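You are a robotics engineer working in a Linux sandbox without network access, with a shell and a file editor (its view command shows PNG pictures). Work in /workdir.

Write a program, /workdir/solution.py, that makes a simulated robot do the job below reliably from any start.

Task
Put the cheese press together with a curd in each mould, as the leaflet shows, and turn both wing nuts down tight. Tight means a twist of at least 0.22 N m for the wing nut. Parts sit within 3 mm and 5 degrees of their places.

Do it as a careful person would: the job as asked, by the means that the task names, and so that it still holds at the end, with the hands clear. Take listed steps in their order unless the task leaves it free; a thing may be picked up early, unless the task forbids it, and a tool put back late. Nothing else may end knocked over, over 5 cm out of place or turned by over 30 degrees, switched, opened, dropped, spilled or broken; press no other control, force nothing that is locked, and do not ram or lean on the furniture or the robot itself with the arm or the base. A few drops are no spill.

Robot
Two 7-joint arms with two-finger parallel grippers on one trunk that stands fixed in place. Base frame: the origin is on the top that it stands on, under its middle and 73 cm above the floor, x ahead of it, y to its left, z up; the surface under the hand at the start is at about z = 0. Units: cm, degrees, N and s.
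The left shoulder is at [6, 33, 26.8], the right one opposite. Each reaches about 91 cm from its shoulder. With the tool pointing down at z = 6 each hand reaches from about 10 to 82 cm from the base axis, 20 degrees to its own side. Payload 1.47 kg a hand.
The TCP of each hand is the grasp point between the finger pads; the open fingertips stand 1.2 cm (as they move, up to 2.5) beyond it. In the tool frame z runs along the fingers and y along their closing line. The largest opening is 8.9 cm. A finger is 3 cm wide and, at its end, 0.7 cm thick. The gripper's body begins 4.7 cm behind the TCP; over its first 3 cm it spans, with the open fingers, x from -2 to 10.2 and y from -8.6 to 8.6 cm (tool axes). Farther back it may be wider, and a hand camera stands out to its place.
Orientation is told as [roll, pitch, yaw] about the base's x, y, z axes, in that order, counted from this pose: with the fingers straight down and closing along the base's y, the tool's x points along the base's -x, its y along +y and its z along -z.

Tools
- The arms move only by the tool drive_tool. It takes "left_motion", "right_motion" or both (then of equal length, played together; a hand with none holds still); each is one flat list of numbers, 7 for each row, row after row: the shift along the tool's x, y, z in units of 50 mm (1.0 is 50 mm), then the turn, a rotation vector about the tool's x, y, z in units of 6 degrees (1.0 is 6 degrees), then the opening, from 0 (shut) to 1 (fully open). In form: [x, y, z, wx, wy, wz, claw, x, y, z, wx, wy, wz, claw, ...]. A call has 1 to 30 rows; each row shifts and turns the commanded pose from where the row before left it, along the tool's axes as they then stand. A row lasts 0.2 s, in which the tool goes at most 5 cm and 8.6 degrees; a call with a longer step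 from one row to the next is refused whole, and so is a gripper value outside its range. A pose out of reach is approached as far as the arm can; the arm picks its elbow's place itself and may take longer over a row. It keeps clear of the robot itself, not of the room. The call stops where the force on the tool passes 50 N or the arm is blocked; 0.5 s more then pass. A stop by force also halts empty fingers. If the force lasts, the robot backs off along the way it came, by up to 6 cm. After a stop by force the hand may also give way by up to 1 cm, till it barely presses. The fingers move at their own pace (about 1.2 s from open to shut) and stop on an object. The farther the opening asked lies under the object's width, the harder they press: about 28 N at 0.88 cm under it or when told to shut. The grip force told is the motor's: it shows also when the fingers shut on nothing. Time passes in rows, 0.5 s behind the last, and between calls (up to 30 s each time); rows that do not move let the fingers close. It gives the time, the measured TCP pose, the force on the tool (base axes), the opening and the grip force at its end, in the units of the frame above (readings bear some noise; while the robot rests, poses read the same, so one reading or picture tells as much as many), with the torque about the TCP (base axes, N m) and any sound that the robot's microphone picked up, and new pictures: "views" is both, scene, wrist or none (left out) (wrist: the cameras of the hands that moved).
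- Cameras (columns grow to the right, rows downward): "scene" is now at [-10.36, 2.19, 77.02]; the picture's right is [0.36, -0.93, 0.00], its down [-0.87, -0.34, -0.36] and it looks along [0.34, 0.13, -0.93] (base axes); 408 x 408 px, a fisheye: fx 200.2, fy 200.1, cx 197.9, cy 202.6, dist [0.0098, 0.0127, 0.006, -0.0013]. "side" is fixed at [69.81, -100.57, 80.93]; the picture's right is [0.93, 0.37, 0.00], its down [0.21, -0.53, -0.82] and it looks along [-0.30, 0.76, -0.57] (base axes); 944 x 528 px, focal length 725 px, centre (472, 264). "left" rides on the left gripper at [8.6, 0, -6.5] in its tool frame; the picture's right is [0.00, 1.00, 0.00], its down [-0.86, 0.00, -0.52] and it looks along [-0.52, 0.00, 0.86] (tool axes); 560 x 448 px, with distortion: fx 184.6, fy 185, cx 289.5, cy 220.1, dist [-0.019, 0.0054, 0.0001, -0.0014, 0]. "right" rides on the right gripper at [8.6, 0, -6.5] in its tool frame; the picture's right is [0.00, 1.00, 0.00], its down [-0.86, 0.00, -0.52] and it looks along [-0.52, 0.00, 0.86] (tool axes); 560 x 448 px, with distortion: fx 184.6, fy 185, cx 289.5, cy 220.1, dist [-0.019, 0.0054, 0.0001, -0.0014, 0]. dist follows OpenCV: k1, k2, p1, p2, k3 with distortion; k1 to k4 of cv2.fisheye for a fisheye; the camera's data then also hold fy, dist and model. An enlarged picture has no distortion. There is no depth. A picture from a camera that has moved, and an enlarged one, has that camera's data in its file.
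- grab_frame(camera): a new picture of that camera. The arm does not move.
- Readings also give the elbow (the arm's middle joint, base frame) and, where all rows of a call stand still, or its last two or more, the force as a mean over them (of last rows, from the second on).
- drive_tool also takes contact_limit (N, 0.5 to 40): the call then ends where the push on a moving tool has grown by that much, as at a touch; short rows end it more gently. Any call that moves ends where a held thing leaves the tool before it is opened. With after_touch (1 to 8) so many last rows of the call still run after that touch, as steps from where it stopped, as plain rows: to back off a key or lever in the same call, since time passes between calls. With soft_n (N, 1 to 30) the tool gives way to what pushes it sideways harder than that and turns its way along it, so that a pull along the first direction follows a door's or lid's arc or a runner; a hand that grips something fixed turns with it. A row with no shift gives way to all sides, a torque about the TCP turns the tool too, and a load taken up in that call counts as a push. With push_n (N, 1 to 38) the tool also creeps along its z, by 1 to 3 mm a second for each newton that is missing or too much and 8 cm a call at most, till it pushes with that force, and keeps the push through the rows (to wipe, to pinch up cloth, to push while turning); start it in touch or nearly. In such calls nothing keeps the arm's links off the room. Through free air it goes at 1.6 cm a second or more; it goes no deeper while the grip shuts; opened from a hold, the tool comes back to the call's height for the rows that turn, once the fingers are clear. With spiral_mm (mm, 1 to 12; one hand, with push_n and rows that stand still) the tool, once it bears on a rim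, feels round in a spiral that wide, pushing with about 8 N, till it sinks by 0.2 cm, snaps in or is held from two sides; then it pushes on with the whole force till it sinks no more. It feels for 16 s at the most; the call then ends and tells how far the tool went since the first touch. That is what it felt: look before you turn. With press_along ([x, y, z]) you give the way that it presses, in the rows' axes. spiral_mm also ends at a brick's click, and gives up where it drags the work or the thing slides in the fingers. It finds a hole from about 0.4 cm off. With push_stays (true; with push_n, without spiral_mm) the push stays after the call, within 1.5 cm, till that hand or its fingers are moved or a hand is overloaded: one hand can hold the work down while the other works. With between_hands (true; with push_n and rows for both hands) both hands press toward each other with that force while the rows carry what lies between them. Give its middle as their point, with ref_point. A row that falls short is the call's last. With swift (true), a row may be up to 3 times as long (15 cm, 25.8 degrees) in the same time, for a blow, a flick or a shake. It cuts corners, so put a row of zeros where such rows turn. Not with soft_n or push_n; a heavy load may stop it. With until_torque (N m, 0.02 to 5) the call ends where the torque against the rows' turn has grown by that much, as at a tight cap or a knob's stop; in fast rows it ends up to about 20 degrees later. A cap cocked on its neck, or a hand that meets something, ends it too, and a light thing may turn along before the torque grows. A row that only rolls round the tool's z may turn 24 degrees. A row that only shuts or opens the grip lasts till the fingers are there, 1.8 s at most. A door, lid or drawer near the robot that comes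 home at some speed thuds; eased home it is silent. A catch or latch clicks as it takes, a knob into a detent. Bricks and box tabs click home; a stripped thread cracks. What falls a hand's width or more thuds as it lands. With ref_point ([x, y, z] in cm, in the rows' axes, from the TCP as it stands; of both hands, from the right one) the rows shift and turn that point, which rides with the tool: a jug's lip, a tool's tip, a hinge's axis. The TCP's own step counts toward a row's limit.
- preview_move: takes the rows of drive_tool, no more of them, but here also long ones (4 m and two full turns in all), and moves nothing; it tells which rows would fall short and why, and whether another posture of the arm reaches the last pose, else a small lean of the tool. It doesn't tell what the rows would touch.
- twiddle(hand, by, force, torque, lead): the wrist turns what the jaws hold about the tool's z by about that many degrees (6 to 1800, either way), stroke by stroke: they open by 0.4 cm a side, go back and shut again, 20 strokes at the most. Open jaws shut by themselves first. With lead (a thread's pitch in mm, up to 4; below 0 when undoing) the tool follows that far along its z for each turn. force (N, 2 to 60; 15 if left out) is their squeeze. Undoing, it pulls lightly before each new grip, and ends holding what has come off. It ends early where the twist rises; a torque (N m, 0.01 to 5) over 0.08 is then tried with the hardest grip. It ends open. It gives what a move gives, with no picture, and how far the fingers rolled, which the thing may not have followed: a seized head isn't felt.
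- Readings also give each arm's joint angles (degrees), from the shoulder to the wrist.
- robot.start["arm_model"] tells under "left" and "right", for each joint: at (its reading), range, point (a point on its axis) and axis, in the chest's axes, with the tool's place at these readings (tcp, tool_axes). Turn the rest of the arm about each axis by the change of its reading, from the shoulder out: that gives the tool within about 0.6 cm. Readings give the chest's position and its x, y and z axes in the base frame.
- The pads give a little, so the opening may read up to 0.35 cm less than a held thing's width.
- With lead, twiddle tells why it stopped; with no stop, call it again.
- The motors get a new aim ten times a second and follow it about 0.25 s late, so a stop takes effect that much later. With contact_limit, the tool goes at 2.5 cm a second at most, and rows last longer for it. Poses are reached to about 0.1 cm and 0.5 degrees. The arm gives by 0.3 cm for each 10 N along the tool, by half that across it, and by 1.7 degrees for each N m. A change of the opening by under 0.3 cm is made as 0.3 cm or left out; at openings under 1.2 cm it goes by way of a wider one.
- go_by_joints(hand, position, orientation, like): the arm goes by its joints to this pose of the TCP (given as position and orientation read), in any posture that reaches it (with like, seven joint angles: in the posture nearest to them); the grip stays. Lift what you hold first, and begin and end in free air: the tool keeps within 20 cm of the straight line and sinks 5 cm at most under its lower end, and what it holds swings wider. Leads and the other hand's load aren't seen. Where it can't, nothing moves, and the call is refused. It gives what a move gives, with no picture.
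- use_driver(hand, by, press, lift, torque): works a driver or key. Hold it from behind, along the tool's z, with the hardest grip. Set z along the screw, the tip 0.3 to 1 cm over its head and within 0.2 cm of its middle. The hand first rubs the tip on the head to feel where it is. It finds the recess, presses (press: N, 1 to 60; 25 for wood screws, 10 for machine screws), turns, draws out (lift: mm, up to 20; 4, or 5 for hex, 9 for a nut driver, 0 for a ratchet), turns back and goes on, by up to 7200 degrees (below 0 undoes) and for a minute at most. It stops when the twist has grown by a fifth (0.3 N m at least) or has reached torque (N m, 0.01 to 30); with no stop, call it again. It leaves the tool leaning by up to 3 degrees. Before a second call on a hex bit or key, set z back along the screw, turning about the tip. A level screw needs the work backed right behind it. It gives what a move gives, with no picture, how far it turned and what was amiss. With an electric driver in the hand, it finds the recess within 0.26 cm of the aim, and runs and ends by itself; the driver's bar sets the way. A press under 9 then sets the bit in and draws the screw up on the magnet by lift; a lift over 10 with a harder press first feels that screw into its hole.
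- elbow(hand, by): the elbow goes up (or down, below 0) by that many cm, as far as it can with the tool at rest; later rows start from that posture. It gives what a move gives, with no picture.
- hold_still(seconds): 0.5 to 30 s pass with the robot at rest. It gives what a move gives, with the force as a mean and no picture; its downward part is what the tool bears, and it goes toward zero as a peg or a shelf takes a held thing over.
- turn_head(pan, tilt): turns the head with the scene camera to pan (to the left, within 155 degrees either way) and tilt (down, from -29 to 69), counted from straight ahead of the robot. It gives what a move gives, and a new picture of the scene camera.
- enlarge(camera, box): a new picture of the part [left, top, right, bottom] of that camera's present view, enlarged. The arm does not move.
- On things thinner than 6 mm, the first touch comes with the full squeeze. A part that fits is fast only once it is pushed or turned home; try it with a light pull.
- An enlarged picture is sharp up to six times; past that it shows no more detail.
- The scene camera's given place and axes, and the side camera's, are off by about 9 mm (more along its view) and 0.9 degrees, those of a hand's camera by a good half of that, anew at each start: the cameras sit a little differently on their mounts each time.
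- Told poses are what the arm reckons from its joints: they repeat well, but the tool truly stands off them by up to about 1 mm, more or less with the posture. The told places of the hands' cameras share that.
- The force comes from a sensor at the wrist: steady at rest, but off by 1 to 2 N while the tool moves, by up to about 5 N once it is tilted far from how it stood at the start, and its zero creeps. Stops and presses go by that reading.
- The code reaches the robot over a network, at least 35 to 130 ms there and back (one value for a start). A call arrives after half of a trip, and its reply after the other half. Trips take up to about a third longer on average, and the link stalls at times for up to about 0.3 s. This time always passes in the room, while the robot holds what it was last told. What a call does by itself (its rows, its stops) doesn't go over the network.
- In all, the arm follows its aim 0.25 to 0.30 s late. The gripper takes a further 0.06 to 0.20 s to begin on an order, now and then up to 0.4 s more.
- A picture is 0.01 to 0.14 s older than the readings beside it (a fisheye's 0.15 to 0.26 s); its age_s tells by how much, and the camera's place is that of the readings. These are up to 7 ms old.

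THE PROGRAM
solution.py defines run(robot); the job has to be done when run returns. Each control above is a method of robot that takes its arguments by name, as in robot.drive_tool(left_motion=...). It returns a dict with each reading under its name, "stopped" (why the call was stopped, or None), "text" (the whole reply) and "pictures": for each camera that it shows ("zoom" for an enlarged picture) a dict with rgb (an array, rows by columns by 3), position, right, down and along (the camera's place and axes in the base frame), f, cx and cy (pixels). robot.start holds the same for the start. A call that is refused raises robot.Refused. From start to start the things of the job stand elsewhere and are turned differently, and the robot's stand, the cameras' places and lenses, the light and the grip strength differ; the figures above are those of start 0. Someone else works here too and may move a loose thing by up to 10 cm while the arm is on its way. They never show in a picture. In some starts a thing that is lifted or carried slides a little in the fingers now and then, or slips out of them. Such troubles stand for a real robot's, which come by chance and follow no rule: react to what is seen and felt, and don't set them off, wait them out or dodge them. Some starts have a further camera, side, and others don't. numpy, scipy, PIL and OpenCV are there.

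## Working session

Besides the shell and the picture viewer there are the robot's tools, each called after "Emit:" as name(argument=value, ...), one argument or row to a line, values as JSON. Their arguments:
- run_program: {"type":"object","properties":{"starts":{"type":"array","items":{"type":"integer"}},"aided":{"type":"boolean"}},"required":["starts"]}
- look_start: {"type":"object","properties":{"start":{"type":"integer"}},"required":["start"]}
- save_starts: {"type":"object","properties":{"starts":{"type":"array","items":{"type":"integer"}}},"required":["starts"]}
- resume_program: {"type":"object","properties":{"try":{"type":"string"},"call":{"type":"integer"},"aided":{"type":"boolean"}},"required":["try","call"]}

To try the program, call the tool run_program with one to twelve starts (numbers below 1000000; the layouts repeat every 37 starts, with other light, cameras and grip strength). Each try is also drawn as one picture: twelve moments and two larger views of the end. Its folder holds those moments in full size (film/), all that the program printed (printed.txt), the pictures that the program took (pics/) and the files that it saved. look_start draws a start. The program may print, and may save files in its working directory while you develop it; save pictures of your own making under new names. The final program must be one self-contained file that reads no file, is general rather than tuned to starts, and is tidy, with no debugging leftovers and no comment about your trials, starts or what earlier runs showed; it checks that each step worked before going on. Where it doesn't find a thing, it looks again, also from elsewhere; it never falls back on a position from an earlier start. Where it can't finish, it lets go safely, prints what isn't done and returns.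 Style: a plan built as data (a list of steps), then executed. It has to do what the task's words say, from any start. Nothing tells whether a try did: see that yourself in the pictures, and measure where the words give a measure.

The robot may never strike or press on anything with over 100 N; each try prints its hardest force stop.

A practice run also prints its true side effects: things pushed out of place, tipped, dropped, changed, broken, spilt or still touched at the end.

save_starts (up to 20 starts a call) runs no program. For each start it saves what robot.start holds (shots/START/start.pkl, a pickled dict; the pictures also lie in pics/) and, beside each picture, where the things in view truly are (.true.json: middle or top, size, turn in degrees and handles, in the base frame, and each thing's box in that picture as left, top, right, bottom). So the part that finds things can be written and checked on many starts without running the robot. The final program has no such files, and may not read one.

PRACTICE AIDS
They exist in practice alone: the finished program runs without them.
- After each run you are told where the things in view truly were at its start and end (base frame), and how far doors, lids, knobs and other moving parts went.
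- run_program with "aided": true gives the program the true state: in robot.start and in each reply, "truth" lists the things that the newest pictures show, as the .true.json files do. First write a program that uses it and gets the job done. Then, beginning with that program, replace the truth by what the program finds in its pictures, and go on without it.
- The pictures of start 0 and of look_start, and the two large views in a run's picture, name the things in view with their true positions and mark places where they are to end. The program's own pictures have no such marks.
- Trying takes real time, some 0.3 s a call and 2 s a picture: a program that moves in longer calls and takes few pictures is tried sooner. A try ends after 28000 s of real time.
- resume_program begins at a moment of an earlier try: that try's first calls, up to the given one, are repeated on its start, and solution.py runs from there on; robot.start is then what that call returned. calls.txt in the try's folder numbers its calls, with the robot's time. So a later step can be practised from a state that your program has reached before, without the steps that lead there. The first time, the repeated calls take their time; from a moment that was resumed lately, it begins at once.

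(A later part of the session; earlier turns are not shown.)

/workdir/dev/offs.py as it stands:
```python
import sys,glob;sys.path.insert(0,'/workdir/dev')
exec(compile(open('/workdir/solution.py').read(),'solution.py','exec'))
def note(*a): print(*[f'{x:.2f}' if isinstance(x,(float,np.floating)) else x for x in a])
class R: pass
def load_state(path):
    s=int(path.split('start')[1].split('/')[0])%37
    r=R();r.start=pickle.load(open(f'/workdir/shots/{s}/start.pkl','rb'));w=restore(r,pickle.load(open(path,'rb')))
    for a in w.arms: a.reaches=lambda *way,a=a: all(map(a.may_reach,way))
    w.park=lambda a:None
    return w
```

```bash
cd /workdir; cat src/b_kit.py; sed -n 297,412p src/g_work.py; cat /tmp/t4.py; ls runs/035_start11 | head -30
```

```text
# ---------------------------------------------------------------- the kit and the hand
# A part's origin is the middle of its underside; its x runs along its length.

RODS, MOULDS = (-14.2, 14.2), (0.0, -6.7, 6.7)
BASE_TOP, RECESS_FLOOR, ROD_TOP = 2.55, 2.1, 18.45
PLAIN_TIP = 1.1         # how far a nut slides onto a rod before the thread takes it
LEAD = 0.125            # how far it goes down in one turn
HUB = 1.72              # the diameter of a nut's hub
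WING_LAG = 21           # by how much the wings trail the pads that hold the hub
ROUND_THE_WINGS = 5.8   # the opening at which the fingers pass round a nut
FLOOR = 0.4             # thickness of the pan's and the moulds' floors
STEMS_TOP = RECESS_FLOOR + 2 * FLOOR + 4.2 + 7.2
NUT_SEAT = STEMS_TOP + 1.8 + 0.5
MAT_HALF, MAT_TOP = (43, 16), 1.0
DOWN = np.diag([-1.0, 1.0, -1.0])
FULL_OPENING = 8.9


def slab(half_x, half_y, height, holes=()):
    return box((-half_x, half_x), (-half_y, half_y), (0, height), holes)


def base_shape():
    recess = box((-11.9, 11.9), (-5.17, 5.17), (RECESS_FLOOR, 4))
    return Shape([slab(16.5, 6.5, BASE_TOP, [recess]), *(drum(0.4, BASE_TOP, ROD_TOP - 0.1, x) for x in RODS)],
                 [rectangle(16.5, 6.5, BASE_TOP), rectangle(16.5, 6.5, 0), rectangle(11.9, 5.17, BASE_TOP)],
                 [(radius, z, x) for x in RODS for radius, z in ((0.3, ROD_TOP), (0.4, ROD_TOP - 0.15))],
                 [(0.4, 8, ROD_TOP - 0.15, x) for x in RODS])


def pan_shape():
    return Shape([slab(11.75, 5, 2, [box((-11.45, 11.45), (-4.7, 4.7), (FLOOR, 3))])],
                 [rectangle(11.75, 5, 2), rectangle(11.75, 5, 0), rectangle(11.45, 4.7, 2)])


def holder_shape():
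    tabs = (-10.68, 10.68)
    return Shape([slab(11.25, 4.5, 1, [drum(3, -1, 2, x) for x in MOULDS]),
                  *(box((x - 0.45, x + 0.45), (-2.5, 2.5), (1, 3.4)) for x in tabs)],
                 [rectangle(11.25, 4.5, 1), rectangle(11.25, 4.5, 0), *(rectangle(0.4, 2.45, 3.3, x) for x in tabs)],
                 [(3, z, x) for x in MOULDS for z in (0, 1)])


def bar_shape(half_width, height, holes):
    return Shape([slab(16, half_width, height, [drum(radius, -1, height + 1, x) for radius, x in holes])],
                 [rectangle(16, half_width, z) for z in (0, height)],
                 [(radius, z, x) for radius, x in holes for z in (0, height)])


def tube_shape(radius, bore, height, floor=-1.0, step=0.4):
    rings = [(radius, 0, 0), (radius, height, 0), (bore, height, 0)] + [(bore, 0, 0)] * (floor < 0)
    return Shape([drum(radius, 0, height, 0, [drum(bore, floor, height + 1)])], [], rings,
                 [(radius, 0, height, 0)], step)


def curd_shape(flattened=1.0):
    rings = [circle(radius, z, count=32) * [1, flattened, 1] for radius, z in ((2, 0.02), (2.35, 0.4), (2.35, 3.8), (2, 4.18))]
    return Shape([Convex(np.vstack(rings))], rings, [], [(2.35 * flattened, 0.4, 3.8, 0)], 0.4)


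def plunger_shape():
    return Shape([drum(2.45, 0, 1.4), Convex(np.r_[circle(0.8, 1.4), circle(0.8, 6.8), circle(0.5, 7.2)])], [],
                 [(2.45, 0.1, 0), (2.45, 1.4, 0), (0.8, 6.8, 0), (0.5, 7.2, 0)],
                 [(2.45, 0.1, 1.4, 0), (0.8, 2.2, 6.8, 0)], 0.4)


def nut_shape():
    wing = np.array([(0.75, 0.24), (1.81, 0.52), (2.3, 1.32), (2.2, 2.2), (1.51, 2.28), (0.75, 1.28)])
    faces = [[np.c_[side * wing[:, 0], np.full(6, y), wing[:, 1]] for y in (-0.13, 0.13)] for side in (-1, 1)]
    return Shape([drum(0.86, 0, 1.23, 0, [drum(0.41, -1, 2)]), *(Convex(np.vstack(pair)) for pair in faces)],
                 faces[0] + faces[1], [(radius, z, 0) for radius in (0.86, 0.41) for z in (0, 1.23)],
                 [(0.86, 0, 1.23, 0)], 0.2)


@dataclass(frozen=True)
class Pinch:
    """A place to take a part by. Unless frame turns it, the hand comes from above and closes along the part's y."""
    middle: tuple
    width: float
    depths: tuple                       # how far past the middle the fingertips may go, best first
    pitches: tuple = (0,)               # how far the hand may lean about the closing line
    frame: tuple = (0, 0, 0)
    squeeze: float = 1.0                # how far under the width the fingers are told to close
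    aside: float = 0.95                 # how far off the pads' middle a leaning hand may take it
    askew: float = 0.0                  # how far a lying part may be rolled out of line with the fingers
    scoops: bool = False                # the fingertips have to close right on the surface


@dataclass(frozen=True, eq=False)
class Kind:
    name: str
    shape: Shape
    colour: str = ""
    count: int = 1
    pinches: tuple = ()
    round: bool = False                 # the same however it is turned about its z
    flips: bool = False                 # the same upside down
    drop: float = 0.0                   # how far above its seat it may be let go
    squeezed: Shape = None              # its shape between the fingers, if it is soft

    @property
    def long(self):
        return self.shape.reach > 10


ANY_PITCH = (0, 15, 30, 45, 57)
LENGTHWISE, ENDWISE = (0, 0, 90), (90, 0, 0)
MAT = Kind("mat", Shape([slab(*MAT_HALF, MAT_TOP)], [rectangle(*MAT_HALF, MAT_TOP)], step=1.0))
BASE = Kind("base", base_shape(), "brown")
PAN = Kind("pan", pan_shape(), "blue", 1, (Pinch((0, 4.85, 1.4), 0.3, (0.75, 0.4)),), drop=0.4)
HOLDER = Kind("mould holder", holder_shape(), "pale", 1,
              (Pinch((0, 0, 0.6), 8.0, (0.3,), frame=LENGTHWISE), Pinch((3.35, 0, 0.6), 1.3, (0.3,), frame=LENGTHWISE)))
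MOULD = Kind("mould", tube_shape(2.9, 2.6, 6.5, FLOOR), "grey", 3,
             (Pinch((0, 0, 4.8), 5.8, (1.2, 0.5), ANY_PITCH), Pinch((0, 0, 2.5), 5.8, (0.8,), (90, 135))), True)
CURD = Kind("curd", curd_shape(), "cream", 3, (Pinch((0, 0, 3.2), 4.7, (0.5,), ANY_PITCH, squeeze=0.65),),
            True, True, 3.9, curd_shape(0.91))
PLUNGER = Kind("plunger", plunger_shape(), "pale", 3,
               (Pinch((0, 0, 5.5), 1.6, (1.0, 0.4), ANY_PITCH), Pinch((0, 0, 4.2), 1.6, (0.7, 0.3), (75, 90, 105))), True)
SPACER = Kind("spacer", tube_shape(1.0, 0.45, 8), "red", 2,
              (Pinch((0, 0, 7), 2.0, (0.9, 0.3), ANY_PITCH), Pinch((0, 0, 4.5), 2.0, (0.7, 0.3), (33, 45, 57, 90))),
              True, True, 3.6)
GUIDE_BAR = Kind("guide bar", bar_shape(2.0, 1.4, [(0.47, x) for x in RODS] + [(0.95, x) for x in MOULDS]), "pale", 1,
                 (Pinch((0, 0, 0.7), 4.0, (0.45, 0.0, -0.2)),), flips=True)
PRESS_BAR = Kind("press bar", bar_shape(1.6, 1.8, [(0.47, x) for x in RODS]), "dark", 1,
                 (Pinch((0, 0, 0.9), 3.2, (0.6, 0.1, -0.2)),), flips=True)
WASHER = Kind("washer", tube_shape(1.4, 0.45, 0.5, step=0.25), "grey", 2,
              (Pinch((0, 0, 0.25), 2.8, (0.5, 0.13), (0, 15)),), True, True, 0.9)
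WING_TIPS = Pinch((0, 0, 1.4), 4.6, (0.9, 0.6), (0, 135), LENGTHWISE)
NUT = Kind("wing nut", nut_shape(), "brass", 2,
           (WING_TIPS, Pinch((0, 0, 1.4), 4.6, (0.72, 0.55, 0.4), (90, 120), LENGTHWISE, aside=0.6, askew=21, scoops=True),
            Pinch((0, 0, 1.14), 2.28, (0.72, 0.55), (0,), ENDWISE, askew=21),
            Pinch((1.75, 0, 1.4), 0.3, (0.7,), (33, 45, 57, 90))))
PARTS = (PAN, HOLDER, GUIDE_BAR, PRESS_BAR, MOULD, CURD, PLUNGER, SPACER, NUT, WASHER)

# To keep clear of: the arms' columns, the head's mast, the idle hand, and the leaflet on its stand (in the mat's frame).
COLUMN = Kind("column", Shape([drum(6.8, 0, 22)]))
MAST = Kind("mast", Shape([box((-10, 7.5), (-4.5, 4.5), (0, 13)), Convex(np.r_[rectangle(2, 2, 12), rectangle(2, 2, 62, -14)])]))
IDLE_HAND = Kind("hand", Shape([drum(12, -3, 35)]))
LEAFLET = Kind("leaflet", Shape([Convex([(x, y, z) for x in (-20, 24) for y, z in ((-17.3, 0), (-40, 0), (-32.7, 27))])]))

CAMERA = pose((8.6, 0, -6.5), turn(Y * -31.13) @ turn(Z * 90))


def fingertip(opening):
    """How far beyond the TCP the fingers end; they swing on links."""
    return np.sqrt(5.5 ** 2 - (opening / 2 - 0.9) ** 2) - 3.0


def block_surface(near, far, step):
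    """Points all over the block between two rectangles (x from, x to, y from, y to, z)."""
    sizes = np.maximum(near[1] - near[0], far[1] - far[0]), max(near[3] - near[2], far[3] - far[2]), near[4] - far[4]
    grid = np.array(list(itertools.product(*(np.linspace(0, 1, 1 + int(np.ceil(size / step))) for size in sizes))))
    u, v, w = grid[((grid == 0) | (grid == 1)).any(1)].T
    x0, x1, y0, y1, z = (np.outer(1 - w, near) + np.outer(w, far)).T
    return np.c_[x0 + u * (x1 - x0), y0 + v * (y1 - y0), z]


@functools.cache
def hand_model(opening):
    """The gripper in its tool frame: its shape, points on it, and the room that each point needs."""
    pad, tip = opening / 2, fingertip(opening)
    elbow = 4.8 + 0.85 * pad
    finger = [((-1.5, 1.5, pad, pad + 0.65, tip), (-1.5, 1.5, pad, pad + 0.65, tip - 3.8), 0.5, 0.0),
              ((-1, 1, pad, pad + 1.25, tip - 1.4), (-1.3, 1.3, pad, pad + 1.6, tip - 4.3), 0.7, 0.1),
              ((-0.8, 0.8, pad, pad + 2, tip - 4), (-0.8, 0.8, 2, elbow, -6), 0.7, 0.3),
              ((-0.8, 0.8, 4, elbow, -6), (-0.8, 0.8, 4, 5, -9), 0.7, 0.3)]
    blocks = [(block_surface(near, far, step) * [1, side, 1], room) for near, far, step, room in finger
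              for side in (-1, 1)]
    blocks += [(block_surface(near, far, 0.9), 0.4) for near, far in (
        ((-2, 2.7, -5.1, 5.1, -4.7), (-3.75, 3.75, -5.1, 5.1, -15)),
        ((-5.5, -3, -1.6, 1.6, -7.5), (-5.5, -3, -1.6, 1.6, -11.5)))]
    shape = Shape([Convex(points) for points, _ in blocks])
    blocks += [(block_surface((7.2, 10.9, -1.5, 1.5, -5.4), (3, 10.9, -1.5, 1.5, -12), 0.9), 0.4),
               (np.outer(np.arange(-18, -29, -2), Z), 5.5)]
    return shape, np.vstack([points for points, _ in blocks]), np.concatenate([[room] * len(p) for p, room in blocks])
            raise Lost(f"the fingers met something beside the {thing.kind.name}", thing)
        if grasp.pinch.scoops:
            self.feel_for_surface(grasp)
        arm.grip(width - grasp.pinch.squeeze)
        if thing.kind.squeezed:
            arm.settle()
        note("gripped", touched, arm.read("opening"), arm.read("finger_force"), arm.read("force"), arm.read("moment"))  # dev
        if not self.holding(grasp):
            arm.grip(grasp.opening)
            arm.move(backed(arm.aim, STANDOFF), step=2)
            raise Lost(f"the fingers missed the {thing.kind.name}", thing)
        rolled = inverse(unrolling(thing.pose, grasp.pinch.askew))
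        self.held, grasp.hold, grasp.put, grasp.origin = grasp, grasp.hold @ rolled, grasp.put @ rolled, arm.aim
        arm.move(raised(arm.aim, 1.5), step=0.6)
        arm.move(raised(arm.aim, 4), step=2)
        self.check_hold(self.close_look(arm, (thing.kind.shape, arm.pose @ grasp.hold)))

    def feel_for_surface(self, grasp):
        """Sets the open hand so that its fingertips, which reach out as they close, will end on the surface."""
        arm, tool = grasp.arm, grasp.tool
        reach = fingertip(grasp.pinch.width) - fingertip(grasp.opening)
        touched = arm.move(raised(tool, -reach - 0.5), step=0.1, contact_limit=2.5)
        note("surface", touched, (arm.pose - tool)[2, 3] + reach, arm.read("force"))  # dev
        arm.move(raised(arm.aim, reach) if touched else tool)
        grasp.hold = inverse(arm.aim) @ tool @ grasp.hold

    def holding(self, grasp):
        """Whether the fingers press on something of the right width."""
        opening, pinch = grasp.arm.read("opening"), grasp.pinch
        return max(0.12, pinch.width - 0.95) < opening < pinch.width + 0.5 and grasp.arm.read("finger_force") > 1

    def check_hold(self, view):
        """Measures how the part sits between the fingers now.

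        A part that is held off its middle sags, but levels again as it lands: so its sag is not counted.
        """
        grasp = self.held
        kind, tool = grasp.thing.kind, view.tool
        kind = replace(kind, shape=kind.squeezed or kind.shape)
        pinch = pose(carry(grasp.hold, grasp.pinch.middle))
        sag = 5 * np.sign(carry(grasp.hold, kind.shape.middle)[1] - pinch[1, 3]) * (abs(grasp.pinch.middle[1]) > 1)
        slips = [(0, 0), (0.4, 0), (0, 10), (0, -10), (0.9, 0), (0.4, 22), (0.4, -22), (0, 40), (0, -40)]
        guesses = [tool @ pose(Z * slide) @ pinch @ spin((droop, angle, 0)) @ inverse(pinch) @ grasp.hold
                   for slide, angle in slips for droop in sorted({0.6 * sag, 1.4 * sag})]
        fit = best_fit(kind, guesses + slid(kind, guesses[0]), view, self.bench.besides(grasp.thing), axes=tool[:3, :3],
                       pivot=grasp.pinch.middle, play=(0.2, 0.1, 0.08, 0.7 + abs(sag), 3, 1), reach=0.4)
        slip = inverse(tool @ pinch) @ fit.pose @ inverse(grasp.hold) @ pinch
        note("hold", differences(np.array([np.eye(4), slip]))[0], fit.support, fit.colour, fit.count, grasp.arm.read("opening"), grasp.arm.read("finger_force"))  # dev
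        SHOW(view, kind, fit.pose, "held")  # dev
        if fit.close_trust < 0.45 or not self.holding(grasp):
            raise Trouble(f"the {kind.name} is not as it should be between the fingers")
        grasp.thing.pose = fit.pose
        grasp.hold = pinch @ pose(slip[:3, 3], turn(turn_vector(slip[:3, :3]) * [not sag, 1, 1])) @ inverse(pinch) @ grasp.hold
        if np.linalg.norm(slip[:3, 3]) > 2:
            raise Trouble(f"the {kind.name} is held in the wrong place")

    def let_go(self, arm):
        """Opens the fingers and rises clear of the part."""
        grasp, self.held = self.held, None
        arm.grip(grasp.pinch.width + 2 * RELEASE_SLACK)
        finger_under_it = abs(arm.aim[2, 1]) > 0.15
        arm.move(backed(arm.aim, 3) if finger_under_it else raised(arm.aim, 3), step=1)
        arm.move(raised(arm.aim, 6), step=3)

    def lower(self, arm, end, entry, firm):
        """Goes straight down to a pose, slowly where the part enters and where it lands. Returns what is left."""
        height = arm.aim[2, 3] - end[2, 3]
        frames = [arm.aim]
        while height > -0.3 * firm + 1e-6:
            gentle = -0.5 < height - entry < 0.8 or height < 0.8
            height = max(height - (0.18 if gentle else 0.5), -0.3 * firm)
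            frames.append(raised(end, height))
        touched = arm.follow(frames, contact_limit=3 if self.held.thing.kind.squeezed else 6)
        left = arm.pose[2, 3] - end[2, 3]
        note("lower", touched, left, arm.read("force"), arm.read("moment"))  # dev
        return left

    def feel_in(self, arm):
        """Feels round in a spiral until the part sinks into its place."""
        self.link.call("drive_tool", **arm.rows([arm.aim] * 3, arm.claw), push_n=3, spiral_mm=4,
                       press_along=(-arm.aim[2, :3]).tolist())
        note("spiral", arm.pose[:3, 3] - arm.aim[:3, 3], self.link.reply["stopped"])  # dev
        arm.aim = arm.pose

    def seat(self, step):
        return self.built[step.onto].pose @ pose((step.x, 0, step.z))

    def measure_place(self, step, view, play):
        """Corrects the pose of what a part is to go onto, as this arm sees it from here."""
        parent = self.built[step.onto]
        nearby = [pose(shift) @ parent.pose for shift in circle(0.5, 0, count=6)[1:]]
        fit = self.refit(parent, view, nearby, play=(play, play, 0.04, 0.01, 0.01, 0.3), reach=0.4)
        if fit.count > 40 and fit.support < 0.35:
            raise Lost(f"the place for {step.name} is not as it should be", parent)
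        if fit.support > 0.55:
            self.follow_part(parent, fit.pose)

    def follow_part(self, part, seen):
        """Takes note that a part of the press is seen in a new pose; what stands on it has moved with it."""
        change, moved = levelled(seen, part.pose[2, 3]) @ inverse(part.pose), [part]
        for step in self.plan:
            if isinstance(step, Place) and step.name in self.built and self.built.get(step.onto) in moved:
                moved.append(self.built[step.name])
        for thing in moved:
            thing.pose = change @ thing.pose

    def sight(self, step, grasp):
        """Measures a part's place with the hand still empty, for the part will hide it."""
        arm, seat = grasp.arm, self.seat(step)
        arm.claw = FULL_OPENING
        with contextlib.suppress(Trouble):
            self.travel(arm, raised(seat @ grasp.put @ inverse(grasp.hold), step.entry + (12 if step.x == 0 else 4)))
            self.measure_place(step, self.close_look(arm, (step.kind.shape, raised(seat, step.entry - 2)), margin=3), 0.3)

    def line_up(self, step):
        """Brings the held part over its place, measuring both in one picture. Returns the tool's pose there."""
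exec(open('/workdir/dev/offs.py').read())
w=load_state('/workdir/runs/034_start11/state_t105.pkl');b=w.bench;pan=b.loose(PAN)[0];step=PLAN[1]
goal=Goal(w.seat(step),step.entry+HOVER,step.kind.drop);print(b.mat.pose[:3,3])
kind=PAN;thing=pan;others=b.besides(pan);body=carry(thing.pose,np.r_[kind.shape.corners,kind.shape.probes[2]])
for bearing in range(0,360,15):
    along=turn(Z*bearing)@X
    pe=(np.abs(carry(inverse(b.mat.pose),body+PUSH*along))[:,:2]-MAT_HALF).max(1)
    print(bearing,round(-pe.max(),1),round(pe.mean(),1),round(b.gap(body+np.outer((PUSH/2,PUSH),along)[:,None],0,others),2),can_move(b,w.arms,pan,pose(PUSH*along)@pan.pose,goal),pushing_track(b,pan,body,along)[0])
for c,a,s,e in pushes(b,w.arms,pan,goal): print(c,a.name,s[:3,3],e[:3,3])
calls.txt
film
film.png
out.txt
pics
printed.txt
solution.py
state_r165.pkl
state_r211.pkl
state_r243.pkl
state_r275.pkl
state_r321.pkl
state_r367.pkl
state_r455.pkl
state_r501.pkl
state_r533.pkl
state_t118.pkl
state_t132.pkl
state_t178.pkl
state_t288.pkl
state_t334.pkl
state_t380.pkl
state_t394.pkl
state_t408.pkl
state_t422.pkl
state_t468.pkl
state_t546.pkl
```

```bash
cd /workdir; ls runs/034_start11 runs/034_start11/film | head -50; python3 /tmp/t4.py; head -30 runs/034_start11/out.txt | cut -c1-300; cat runs/035_start11/printed.txt | tail -5
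```

```text
runs/034_start11:
calls.txt
film
film.png
out.txt
ov_0073.jpg
ov_0076.jpg
pics
printed.txt
rec.pkl
solution.py
state_00.pkl
state_t105.pkl
state_t119.pkl
state_t133.pkl
state_t147.pkl
state_t161.pkl
state_t175.pkl
state_t189.pkl
state_t203.pkl
state_t217.pkl
state_t231.pkl
state_t245.pkl
state_t79.pkl

runs/034_start11/film:
00_0s.png
01_21s.png
02_40s.png
03_71s.png
04_105s.png
05_126s.png
06_150s.png
07_180s.png
08_215s.png
09_272s.png
10_327s.png
11_388s.png
[31.04  9.02 -0.  ]
0 0.7 -6.8 -0.0 False [20.97 42.91  1.6 ]
15 -0.4 -6.2 -0.32 False [20.97 42.91  1.6 ]
30 -1.3 -5.5 -0.01 False [20.97 42.91  1.6 ]
45 -2.1 -4.8 -0.02 False [20.97 42.91  1.6 ]
60 -2.8 -4.1 -0.0 False [20.97 42.91  1.6 ]
75 -3.2 -3.4 -0.0 False [20.97 42.91  1.6 ]
90 -3.3 -2.8 0.8 False [20.97 42.91  1.6 ]
105 -3.2 -2.2 1.32 True [20.97 42.91  1.6 ]
120 -2.8 -1.8 1.22 True [20.97 42.91  1.6 ]
135 -2.2 -1.5 0.35 True [20.97 42.91  1.6 ]
150 -2.5 -1.2 -0.24 True [20.97 42.91  1.6 ]
165 -2.9 -1.2 -0.51 True [20.97 42.91  1.6 ]
180 -3.0 -1.3 -0.76 True [20.97 42.91  1.6 ]
195 -2.9 -1.6 -0.69 False [20.97 42.91  1.6 ]
210 -2.5 -2.1 -0.17 False [20.97 42.91  1.6 ]
225 -1.9 -2.7 0.0 True [20.97 42.91  1.6 ]
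240 -1.0 -3.5 0.0 True [20.97 42.91  1.6 ]
255 -0.1 -4.4 -0.55 True [20.97 42.91  1.6 ]
270 1.0 -5.3 -0.55 False [20.97 42.91  1.6 ]
285 2.0 -6.1 -0.55 False [20.97 42.91  1.6 ]
300 3.0 -6.7 -0.55 False [20.97 42.91  1.6 ]
315 3.5 -7.1 -0.55 False [20.97 42.91  1.6 ]
330 2.7 -7.2 -0.15 False [20.97 42.91  1.6 ]
345 1.7 -7.1 -0.0 False [20.97 42.91  1.6 ]
-6.500340813522005 left [20.97 42.91  4.03] [18.97 46.37  4.03]
-7.04435053974737 left [20.97 42.91  4.03] [18.97 46.37  4.03]
-6.258635205296691 left [20.97 42.91  4.03] [18.14 45.74  4.03]
-6.802644931522056 left [20.97 42.91  4.03] [18.14 45.74  4.03]
  85.4 #65   detect base (0.76 n2184 [31  9  1] 0) (0.74 n1894 [31  9  1] 0) (0.48 n2180 [31  4  1] 0) (0.40 n1983 [30 16  1] 0)
  85.4 #65 things [('base', [30.6, 9.0, 10.2], 0)]
  85.4 #65 level left [30.49  9.06  1.14] [-0.15 -0.15 -0.76]
  85.4 #65 level right [30.62  8.96  0.98] [-0.29  0.21  1.3 ]
  85.4 #65   base [-0.01 -0.07 -0.01 -0.    0.   -0.09] 0.91 2183
  85.4 #65   seat the pan 0.60 0.05 1045
  85.4 #65   seat spacer 1 0.15 0.27 172
  85.4 #65   seat spacer 2 0.29 0.31 191
  85.4 #65   seat the guide bar 0.22 0.20 1012
  85.4 #65   seat the press bar 0.26 0.28 784
  85.4 #65   seat washer 1 0.22 0.20 265
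  85.4 #65   seat washer 2 0.26 0.22 299
  85.4 #65   seat wing nut 1 0.26 0.29 550
  85.4 #65   seat wing nut 2 0.26 0.21 540
  85.4 #65   detect pan (0.86 n1271 [21 40  1] 0) (0.80 n899 [21 40  3] 179) (0.63 n1247 [21 40  2] 14) (0.50 n1188 [21 36  1] 0)
  85.4 #65   detect mould holder (0.86 n1352 [34 40  1] 0) (0.55 n1268 [34 33  1] 0) (0.29 n1309 [36 40  6] 127)
  85.4 #65   detect guide bar (0.85 n1227 [18  9  2] 179) (0.85 n1227 [18  9  2] 179) (0.85 n1227 [18  9  1] 1) (0.85 n1227 [18  9  1] 1)
  85.4 #65   detect press bar (0.86 n1089 [43  9  3] 180) (0.85 n1089 [43  9  3] 180) (0.85 n1089 [43  9  1] 0) (0.85 n1089 [43  9  1] 0)
  85.4 #65   detect mould (0.87 n618 [ 20 -22   1] 0) (0.87 n405 [ 18 -34   8] 179) (0.86 n616 [ 20 -22   1] 0) (0.86 n473 [ 20 -22   8] 180)
  85.4 #65   detect curd (0.86 n435 [ 28 -13   1] 0) (0.86 n435 [ 28 -13   5] 180) (0.86 n431 [ 28 -22   5] 180) (0.86 n431 [ 28 -22   1] 0)
  85.4 #65   detect curd (0.87 n439 [ 26 -29   1] 0) (0.87 n439 [ 26 -29   5] 180) (0.46 n402 [ 27 -27   3] 84) (0.45 n403 [ 26 -31   3] 95)
  85.4 #65   detect plunger (0.83 n444 [ 38 -20   1] 0) (0.82 n439 [ 37 -13   1] 0) (0.38 n428 [ 37 -13   1] 29) (0.36 n432 [ 37 -13   1] 27)
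  85.4 #65   detect plunger (0.76 n207 [ 47 -35   1] 21) (0.45 n121 [ 46 -33   2] 48) (0.17 n341 [19 23  4] 111) (0.17 n407 [19 21  2] 6)
  85.4 #65   detect spacer (0.90 n289 [41 30  9] 180) (0.89 n299 [43 36  1] 0) (0.89 n289 [41 30  1] 0) (0.89 n298 [43 36  9] 180)
  85.4 #65   detect wing nut (0.80 n582 [ 46 -16   2] 89) (0.80 n581 [ 46 -16   2] 90) (0.80 n582 [ 46 -16   2] 89) (0.57 n555 [ 46 -16   2] 105)
  85.4 #65   detect wing nut (0.71 n446 [ 48 -25   1] 90) (0.71 n446 [ 48 -25   1] 91) (0.71 n445 [ 48 -25   1] 91) (0.34 n484 [ 48 -24   0] 17)
  85.4 #65   detect washer (0.81 n295 [43 43  2] 0) (0.81 n295 [43 43  2] 179) (0.80 n298 [43 48  2] 180) (0.79 n298 [43 48  2] 1)
  85.4 #65 things [('pan', [21.0, 39.6, 2.0], 0), ('mould holder', [33.8, 39.6, 2.7], 0), ('guide bar', [18.5, 9.0, 1.7], 0), ('press bar', [42.6, 9.0, 1.9], 0), ('mould', [19.6, -21.6, 4.3], 0), ('mould', [10.1, -11.1, 3.3], 0), ('mould', [17.8, -33.9, 4.2], 0), ('curd', [28.3, -13.0, 3.1], 0), ('c
  85.4 #65 ===== 00
 117.5 #70 grasp left pan 1.16 [20.9  18.38  4.1  -0.    0.   71.61] [ 38.02 -39.17   6.2    0.    -0.   129.23] [ 0.   -4.85  3.1 ] 2.10 0.00
At the pan: no hand can take the pan
At the pan: no hand can take the pan
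At the pan: no hand can take the pan
At the pan: no hand can take the pan
Not done: the pan, the mould holder.
```

View /workdir/runs/035_start11/film.png

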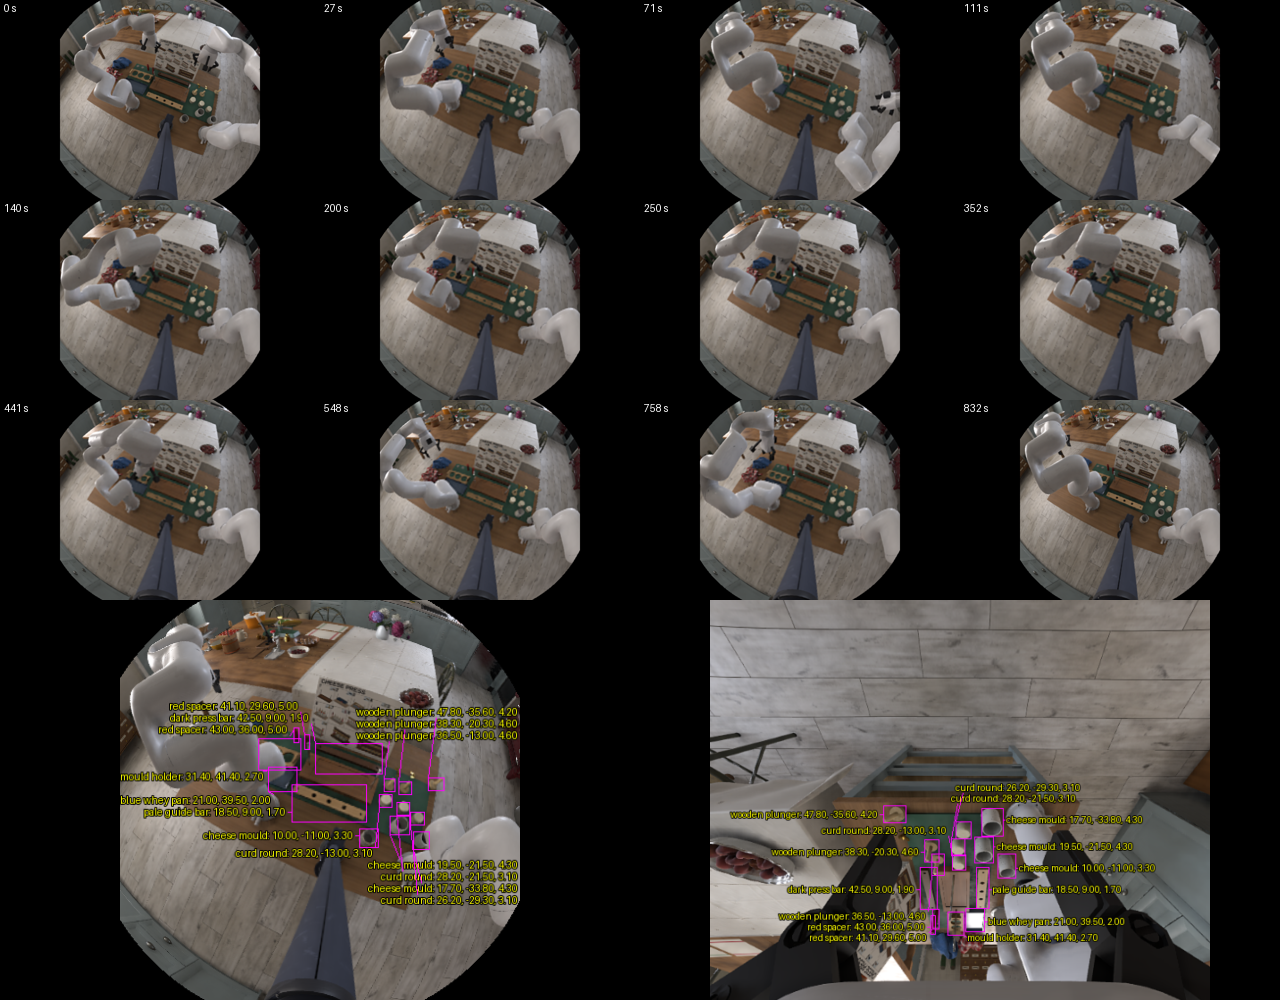

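```bash
cd /workdir; grep -h TROUBLE runs/03[0-4]*/out.txt runs/02[5-9]*/out.txt | sed 's/.*TROUBLE //' | cut -c1-70 | sort | uniq -c | sort -rn | head -40; for d in runs/034_*; do echo $d $(grep -m2 TROUBLE $d/out.txt | cut -c1-90); done
```

```text
     35 no guide bar is to be seen 
     22 no hand can take a wing nut
     11 no hand can take the pan 
     10 the wing nut is no longer where it was 
      9 the mould holder does not sit in its place
      9 no hand can take a mould
      7 no hand can take a guide bar
      7 no hand can take a curd
      6 the right hand did not get there: stopped in row 3 (right hand): the h
      6 the fingers missed the curd
      6 no curd is to be seen
      5 the right hand did not get there: stopped in row 8 (right hand): the h
      4 the right hand did not get there: stopped in row 1 (right hand): the h
      4 the mould is no longer where it was 
      4 the curd is no longer where it was
      4 no mould is to be seen 
      3 the right hand did not get there: stopped in row 2 (right hand): the h
      3 the pan does not sit in its place
      3 the left hand did not get there: stopped in row 3 (left hand): the hel
      3 the guide bar does not go into its place 
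      3 the fingers missed the mould 
      3 curd 2 is not to be seen in its place
      2 the guide bar has shifted 
      2 the fingers missed the curd 
      2 the fingers met something beside the mould 
      2 no plunger is to be seen
      1 the washer is not as it should be between the fingers
      1 the washer is no longer where it was
      1 the spacer has shifted
      1 the right hand has no free way
      1 the right hand did not get there: stopped in row 6 (right hand): the h
      1 the right hand did not get there: stopped in row 15 (right hand): the 
      1 the place for the mould holder is not as it should be
      1 the place for plunger 1 is not as it should be 
      1 the mould is not as it should be between the fingers 
      1 the mould is not as it should be between the fingers
      1 the mould is no longer where it was
      1 the left hand did not get there: stopped in row 1 (left hand): the hel
      1 the guide bar is not as it should be between the fingers 
      1 the guide bar is no longer where it was 
runs/034_start11 132.8 #79 TROUBLE the fingers met something beside the pan 169.6 #105 TROUBLE no hand can take the pan
runs/034_start12 733.8 #499 TROUBLE the right hand did not get there: stopped in row 8 (right hand): the h 787.0 #537 TROUBLE the wing nut is no longer where it was
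runs/034_start13 756.6 #409 TROUBLE spacer 2 is not to be seen in its place 1089.5 #635 TROUBLE the wing nut is no longer where it was
runs/034_start14 312.5 #196 TROUBLE the fingers missed the curd
runs/034_start16 284.1 #234 TROUBLE the fingers met something beside the mould 809.5 #618 TROUBLE the right hand did not get there: stopped in row 8 (right hand): the h
runs/034_start17 233.2 #143 TROUBLE the fingers missed the mould 364.6 #221 TROUBLE the fingers missed the curd
runs/034_start27
runs/034_start29 253.8 #167 TROUBLE the fingers met something beside the mould 666.1 #461 TROUBLE no guide bar is to be seen
runs/034_start4 264.8 #182 TROUBLE the mould is not as it should be between the fingers 267.2 #184 TROUBLE the right hand did not get there: stopped in row 1 (right hand): the h
runs/034_start5 625.0 #397 TROUBLE the guide bar does not go into its place 641.2 #411 TROUBLE the guide bar has shifted
runs/034_start6 217.2 #145 TROUBLE the fingers missed the mould 247.1 #170 TROUBLE the mould is no longer where it was
runs/034_start9 190.5 #119 TROUBLE the fingers missed the mould
```

```bash
cd /workdir; cat src/d_find.py; cat src/h_plan.py src/i_run.py
```

```text
# ---------------------------------------------------------------- finding things

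# Colours as seen beside the mat's green: log red/green, log blue/green and log brightness, with their spreads.
COLOURS = {"green": ((0, 0, 0), (0.08, 0.06, 0.4)),
           "table": ((0.58, -0.16, 0.14), (0.05, 0.07, 0.22)),
           "brown": ((0.63, -0.15, 0.13), (0.05, 0.07, 0.22)),
           "dark": ((0.58, -0.06, -0.3), (0.08, 0.07, 0.3)),
           "pale": ((0.49, -0.14, 0.58), (0.05, 0.06, 0.33)),
           "cream": ((0.36, 0.04, 0.75), (0.05, 0.05, 0.35)),
           "grey": ((0.33, 0.14, 0.6), (0.05, 0.05, 0.5)),
           "blue": ((0.1, 0.35, 0), (0.14, 0.11, 0.6)),
           "red": ((1.15, 0.03, -0.4), (0.27, 0.15, 0.5)),
           "brass": ((0.58, -0.7, 0.1), (0.13, 0.27, 0.7))}


@dataclass(eq=False)
class Thing:
    kind: Kind
    pose: np.ndarray
    placed: bool = False

    @property
    def middle(self):
        return carry(self.pose, self.kind.shape.middle)

    def distance(self, points):
        return self.kind.shape.distance(carry(inverse(self.pose), points))


def as_obstacles(things):
    return [(thing.kind.shape, thing.pose, 0.08) for thing in things]


def is_green(rgb):
    red, green, blue = np.moveaxis(rgb.astype(np.float32), -1, 0)
    return (green > 1.18 * red + 2) & (green > 1.02 * blue)


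def colour_shares(view):
    """For each colour, how surely (0 to 255) each pixel has it; and under "edge", how surely an edge runs there."""
    if view.shares is None:
        rgb = cv2.GaussianBlur(view.rgb, (0, 0), 0.8).astype(np.float32)
        green = is_green(rgb)
        mat = np.median(rgb[green], axis=0) if green.mean() > 0.01 else rgb.mean() * np.array([0.5, 0.72, 0.6])
        logs = np.log((rgb + 4) / (mat + 4))
        features = np.stack([logs[..., 0] - logs[..., 1], logs[..., 2] - logs[..., 1], logs[..., 1]], -1)
        odds = {name: (1 + (((features - np.float32(mean)) / np.float32(spread)) ** 2).sum(-1) / 4) ** -3.5
                for name, (mean, spread) in COLOURS.items()}
        best = np.max(list(odds.values()), axis=0) + 1e-3
        view.shares = {name: np.uint8(255.9 * odds[name] / best) for name in odds}
        slope = sum(cv2.Sobel(view.tone, cv2.CV_32F, *way, scale=1 / TONE_SCALE) ** 2 for way in ((1, 0), (0, 1))).sum(-1)
        view.shares["edge"] = np.uint8(255.9 * cv2.GaussianBlur(slope / (slope + 25), (0, 0), 1.0))
    return view.shares


def find_mat(views):
    """The pose of the mat, roughly, or None if the pictures do not show all of it."""
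    grid = np.stack(np.meshgrid(np.arange(0, 85, 0.5), np.arange(-100, 100, 0.5), MAT_TOP, indexing="ij"), -1)[:, :, 0]
    green = np.any([is_green(cv2.remap(cv2.GaussianBlur(view.rgb, (0, 0), 1), np.float32(view.project(grid)[0]),
                                       None, cv2.INTER_LINEAR)) for view in views], axis=0)
    green = ndimage.binary_opening(green)
    labels, count = ndimage.label(ndimage.binary_dilation(green, iterations=8))
    if count == 0:
        return None
    green &= labels == 1 + np.argmax(ndimage.sum(green, labels, range(1, count + 1)))
    middle, sides, angle = cv2.minAreaRect(np.float32(grid[green][:, :2]))
    if np.abs(np.sort(sides)[::-1] / 2 - MAT_HALF).max() > 3:
        return None
    return pose((*middle, 0), turn(Z * ((angle + 90 * (sides[1] > sides[0])) % 180)))


def floor_under(mat, points):
    return MAT_TOP * (np.abs(carry(inverse(mat.pose), points)[..., :2]) < MAT_HALF).all(-1)


class Hull:
    """A box of space that tells, for each colour, how well all pictures agree on that colour at each place."""

    CELL = 0.4

    def __init__(self, views, low, high, colours, things=()):
        self.low = np.asarray(low, float)
        axes = [np.arange(a, b, self.CELL, dtype=np.float32) for a, b in zip(low, high)]
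        self.places = np.stack(np.meshgrid(*axes, indexing="ij"), -1)
        flat = self.places.reshape(len(axes[0]), -1, 3)
        colours = {*colours, "edge"}
        sums = {colour: np.zeros(flat.shape[:2], np.float32) for colour in colours}
        counts = np.full(flat.shape[:2], 0.7, np.float32)
        for view in views:
            pixels = np.array([np.float32(view.project(row)[0]) for row in flat])
            clear = np.ones(view.rgb.shape[:2], np.float32)
            for shape, frame, _ in [*view.hand, *as_obstacles(things)]:
                for solid in shape.solids:
                    outline = np.clip(view.project(carry(frame, solid.corners))[0], -3000, 3000)
                    cv2.fillConvexPoly(clear, cv2.convexHull(np.int32(outline)), 0.15 * (frame is not view.tool))
            counts += cv2.remap(clear, pixels, None, cv2.INTER_NEAREST)
            for colour in colours:
                evidence = clear * np.log1p(np.float32(colour_shares(view)[colour]) / 32) / np.log(9)
                sums[colour] += cv2.remap(np.float32(evidence), pixels, None, cv2.INTER_LINEAR)
        self.volumes = {colour: np.pad((sums.pop(colour) / counts).reshape(self.places.shape[:3])[1:-1, 1:-1, :-1] ** 2,
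                                       ((1, 1), (1, 1), (0, 1))) for colour in colours}
        for thing in things:
            self.carve(thing)

    def cells(self, points):
        return tuple(np.clip(np.rint((points[..., k] - self.low[k]) / self.CELL).astype(int), 0, size - 1)
                     for k, size in enumerate(self.places.shape[:3]))

    def carve(self, thing, colours=None):
        """Forgets what a thing accounts for."""
        corners = carry(thing.pose, thing.kind.shape.corners)
        low, high = self.cells(corners.min(0) - 0.6), self.cells(corners.max(0) + 0.6)
        region = tuple(slice(a, b + 1) for a, b in zip(low, high))
        taken = thing.distance(self.places[region]) < 0.5
        for colour in self.volumes.keys() - {"edge"} if colours is None else colours:
            self.volumes[colour][region][taken] = 0

    def guesses(self, kind, mat, random):
        """Poses in which a part would fill its colour well: bred from many ways for it to stand or lie."""
        volume, shape = self.volumes[kind.colour], kind.shape
        inner, outer, rim = (points - shape.middle for points in shape.probes)
        edges = self.volumes["edge"] * ndimage.maximum_filter(volume, 3)
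        radii = np.sqrt((inner ** 2).sum(1).mean() - (inner ** 2).mean(0)) + 0.3

        def spread(points, places, axes):
            return places[:, None] + points @ axes.transpose(0, 2, 1)

        def settle(places, axes, share):
            low = spread(rim, places, axes)
            height = (low[..., 2] - floor_under(mat, low)).min(1)
            return places - np.outer(height * ((random.random(len(places)) < share) | (height < 0)), Z)

        def merit(places, axes):
            return (volume[self.cells(spread(inner, places, axes))].mean(1)
                    - 0.8 * volume[self.cells(spread(outer, places, axes))].mean(1)
                    + 2 * edges[self.cells(spread(rim, places, axes))].mean(1))

        count = 5000
        weights = np.maximum(volume - ndimage.uniform_filter(volume, (25, 25, 1)), 0) ** 3 * ndimage.maximum_filter(edges, 5)
        weights = weights.ravel().astype(float) + 1e-15
        seeds = self.places.reshape(-1, 3)[random.choice(len(weights), count, p=weights / weights.sum())]
        axes = (turn(np.outer(random.uniform(0, 360, count), Z))
                @ turn(np.outer(random.choice([0, 0, 0, 0, 20, -20, 90, 90, 110, 180], count), X)))
        places = settle(seeds - np.einsum("nij,nj->ni", axes, random.choice(inner, count)), axes, 0.7)
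        merits = np.concatenate(list(map(merit, np.split(places, 5), np.split(axes, 5))))
        for step in (1.5, 1.2, 1.0, 0.8, 0.6, 0.5, 0.4, 0.3, 0.25, 0.2):
            order = np.argsort(-merits)
            niches = np.c_[np.floor(places[order] / 4), np.rint(axes[order, :, 2])]
            best = order[np.sort(np.unique(niches, axis=0, return_index=True)[1])[:round(10 + 40 * step)]]
            parents = np.repeat(best, 30)
            sway = random.normal(0, step, (len(parents), 3)) * (random.random((len(parents), 3)) < 0.4)
            new_axes = axes[parents] @ turn(np.degrees(sway / radii))
            new_places = settle(places[parents] + random.normal(0, step, (len(parents), 3)) * [0.7, 0.7, 0.4], new_axes, 0.5)
            places, axes = np.r_[places[best], new_places], np.r_[axes[best], new_axes]
            merits = np.r_[merits[best], merit(new_places, new_axes)]
        chosen = []
        for k in np.argsort(-merits)[:400]:
            if merits[k] > max(0.06, 0.6 * merits.max()) and all(
                    np.linalg.norm(places[k] - places[j]) > 2 or abs(axes[k, :, 2] @ axes[j, :, 2] - 1) > 0.15 for j in chosen):
                chosen.append(k)
        return [pose(places[k], axes[k]) @ pose(-shape.middle) for k in chosen[:6]]


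def colour_match(kind, frame, views, obstacles):
    """The share of a part's visible surface that has its colour, if it stands so."""
    points, shares = carry(frame, kind.shape.probes[0]), [[0.5]]
    for view in views:
        columns, rows = np.rint(view.project(points[view.open_to(points, obstacles)])[0]).astype(int).T
        shares.append(np.sqrt((colour_shares(view)[kind.colour][rows, columns] + 0.3) / 255.3))
    return float(np.concatenate(shares).mean())


def turned_over(kind):
    return pose(kind.shape.middle) @ spin(X * 180) @ pose(-kind.shape.middle)


def height_above_floor(kind, frame, mat):
    rim = carry(frame, np.r_[kind.shape.corners, kind.shape.probes[2]])
    return (rim[:, 2] - floor_under(mat, rim)).min()


def tidy(kind, frame, mat):
    """A measured pose made exact: right way up if the part has no top, upright and resting if it nearly is."""
    middle = kind.shape.middle
    if kind.flips and lean(frame) > 90:
        frame = frame @ turned_over(kind)
    if lean(frame) < 4 and abs(frame[2, 0]) * kind.shape.reach < 0.25:
        frame = pose(carry(frame, middle), turn(swing(frame[:3, 2], Z)) @ frame[:3, :3]) @ pose(-middle)
    height = height_above_floor(kind, frame, mat)
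    return pose(-Z * height * (abs(height) < 0.35)) @ frame


def in_sight(views, point):
    """Whether at least two pictures take in a point."""
    return sum(view.inside(view.project(point)[0], 10) for view in views) > 1


def best_views(views, points, obstacles):
    """The pictures that show some points best, all by one hand: the two arms differ by a millimetre or two."""
    worth = {view: view.open_to(points, obstacles).mean() / np.sum((view.eye - points.mean(0)) ** 2) for view in views}
    ranked = sorted(filter(worth.get, views), key=worth.get, reverse=True)
    by_hand = [[view for view in ranked if view.side == side][:6] for side in (-1, 1)]
    return max(by_hand, key=lambda group: sum(map(worth.get, group)))


def examine(kind, guess, views, others, **options):
    """Fits a part to the pictures near a guess, and checks its colour, which counts for less beside long edges."""
    obstacles = as_obstacles(others)
    views = best_views(views, carry(guess, kind.shape.probes[2]), obstacles) if len(views) > 1 else views
    fit = fit_edges(kind.shape, guess, views, obstacles, **options)
    return replace(fit, colour=colour_match(kind, fit.pose, views, obstacles) ** (0.4 if kind.long else 1))


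def best_fit(kind, guesses, view, others, **options):
    """Tries guesses, the likeliest first, until one fits a close picture well."""
    best = None
    for guess in guesses:
        fit = examine(kind, guess, [view], others, **options)
        if best is None or fit.close_trust > best.close_trust + 0.05:
            best = fit
        if best.support > (0.82 if kind.long else 0.75) or best.count < 30:
            break
    return best


def slid(kind, frame):
    """A long part's pose shifted along its length: most of its edges would look the same there."""
    return [frame @ pose(X * way * distance) for distance in np.arange(1, 11) for way in (1, -1) if kind.long]


def detect(kind, count, hull, views, mat, known):
    """Up to count more things of a kind, besides the known ones."""
    random, found = np.random.default_rng(len(known)), []
    for _ in range(count + 3):
        guesses = hull.guesses(kind, mat, random)
        if kind is MOULD:
            guesses += [guess @ turned_over(kind) for guess in guesses if lean(guess) > 60]
        rated = [examine(kind, guess, views, known + found, reach=0.8) for guess in guesses]
        DEBUG(kind, rated, guesses)  # dev
        before = len(found)
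        for fit in sorted(rated, key=lambda fit: (0.3 - fit.trust) * fit.count):
            thing = Thing(kind, tidy(kind, fit.pose, mat))
            body = carry(thing.pose, kind.shape.probes[0])
            if (len(found) < count and fit.trust > 0.52 and height_above_floor(kind, thing.pose, mat) > -1.2
                    and all(np.mean(other.distance(body) < 0) < 0.1 for other in known + found)):
                found.append(thing)
                hull.carve(thing)
        if len(found) == count or not guesses:
            break
        if len(found) == before:
            hull.carve(Thing(kind, guesses[0]), [kind.colour])
    return found


# ---------------------------------------------------------------- the plan

TIGHT = 0.75    # N m: well over the 0.22 asked for, as a nut loses some twist while the other is turned
ATTEMPTS = 20   # at each step


def on_rods(name, kind, x, z):
    return Place(name, kind, "base", x, z, ROD_TOP - z)


PLAN = [Survey("finding the parts"),
        Place("the pan", PAN, "base", 0, RECESS_FLOOR, BASE_TOP - RECESS_FLOOR),
        Place("the mould holder", HOLDER, "the pan", 0, FLOOR, 2 - FLOOR),
        *(Place(f"mould {n}", MOULD, "the mould holder", x, 0, 1.0) for n, x in enumerate(MOULDS, 1)),
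        *(Place(f"curd {n}", CURD, f"mould {n}", 0, FLOOR, 6.5 - FLOOR) for n in (1, 2, 3)),
        *(Place(f"plunger {n}", PLUNGER, f"mould {n}", 0, FLOOR + 4.2, 2.3 - FLOOR) for n in (1, 2, 3)),
        *(on_rods(f"spacer {n}", SPACER, x, BASE_TOP) for n, x in enumerate(RODS, 1)),
        on_rods("the guide bar", GUIDE_BAR, 0, BASE_TOP + 8),
        on_rods("the press bar", PRESS_BAR, 0, STEMS_TOP),
        *(on_rods(f"washer {n}", WASHER, x, STEMS_TOP + 1.8) for n, x in enumerate(RODS, 1)),
        *(on_rods(f"wing nut {n}", NUT, x, ROD_TOP - PLAIN_TIP) for n, x in enumerate(RODS, 1)),
        *(RunDown(f"running down wing nut {n}", f"wing nut {n}") for n in (2, 1)),
        Tighten("tightening the wing nuts", ("wing nut 1", "wing nut 2"), TIGHT)]


def run(robot):
    worker, attempts, trouble = Worker(robot, PLAN), collections.Counter(), None
    while worker.undone() and attempts[worker.undone()[0]] < ATTEMPTS:
        step = worker.undone()[0]
        attempts[step] += 1
        try:
            if trouble:
                worker.recover(trouble)
                trouble = None
            if worker.undone()[:1] == [step]:
                worker.perform(step)
                dump(worker, f"{PLAN.index(step):02d}" if step.name in worker.built else f"r{_N[0]}")  # dev
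        except Exception as error:
            print(f"At {step.name}: {error}")
            note("TROUBLE", error, "" if isinstance(error, Trouble) else traceback.format_exc()[-600:]); dump(worker, f"t{_N[0]}")  # dev
            trouble = error
    worker.stand_down()
    left = ", ".join(step.name for step in worker.undone())
    print(f"Not done: {left}." if left else "The press is put together and both wing nuts are tight.")
```

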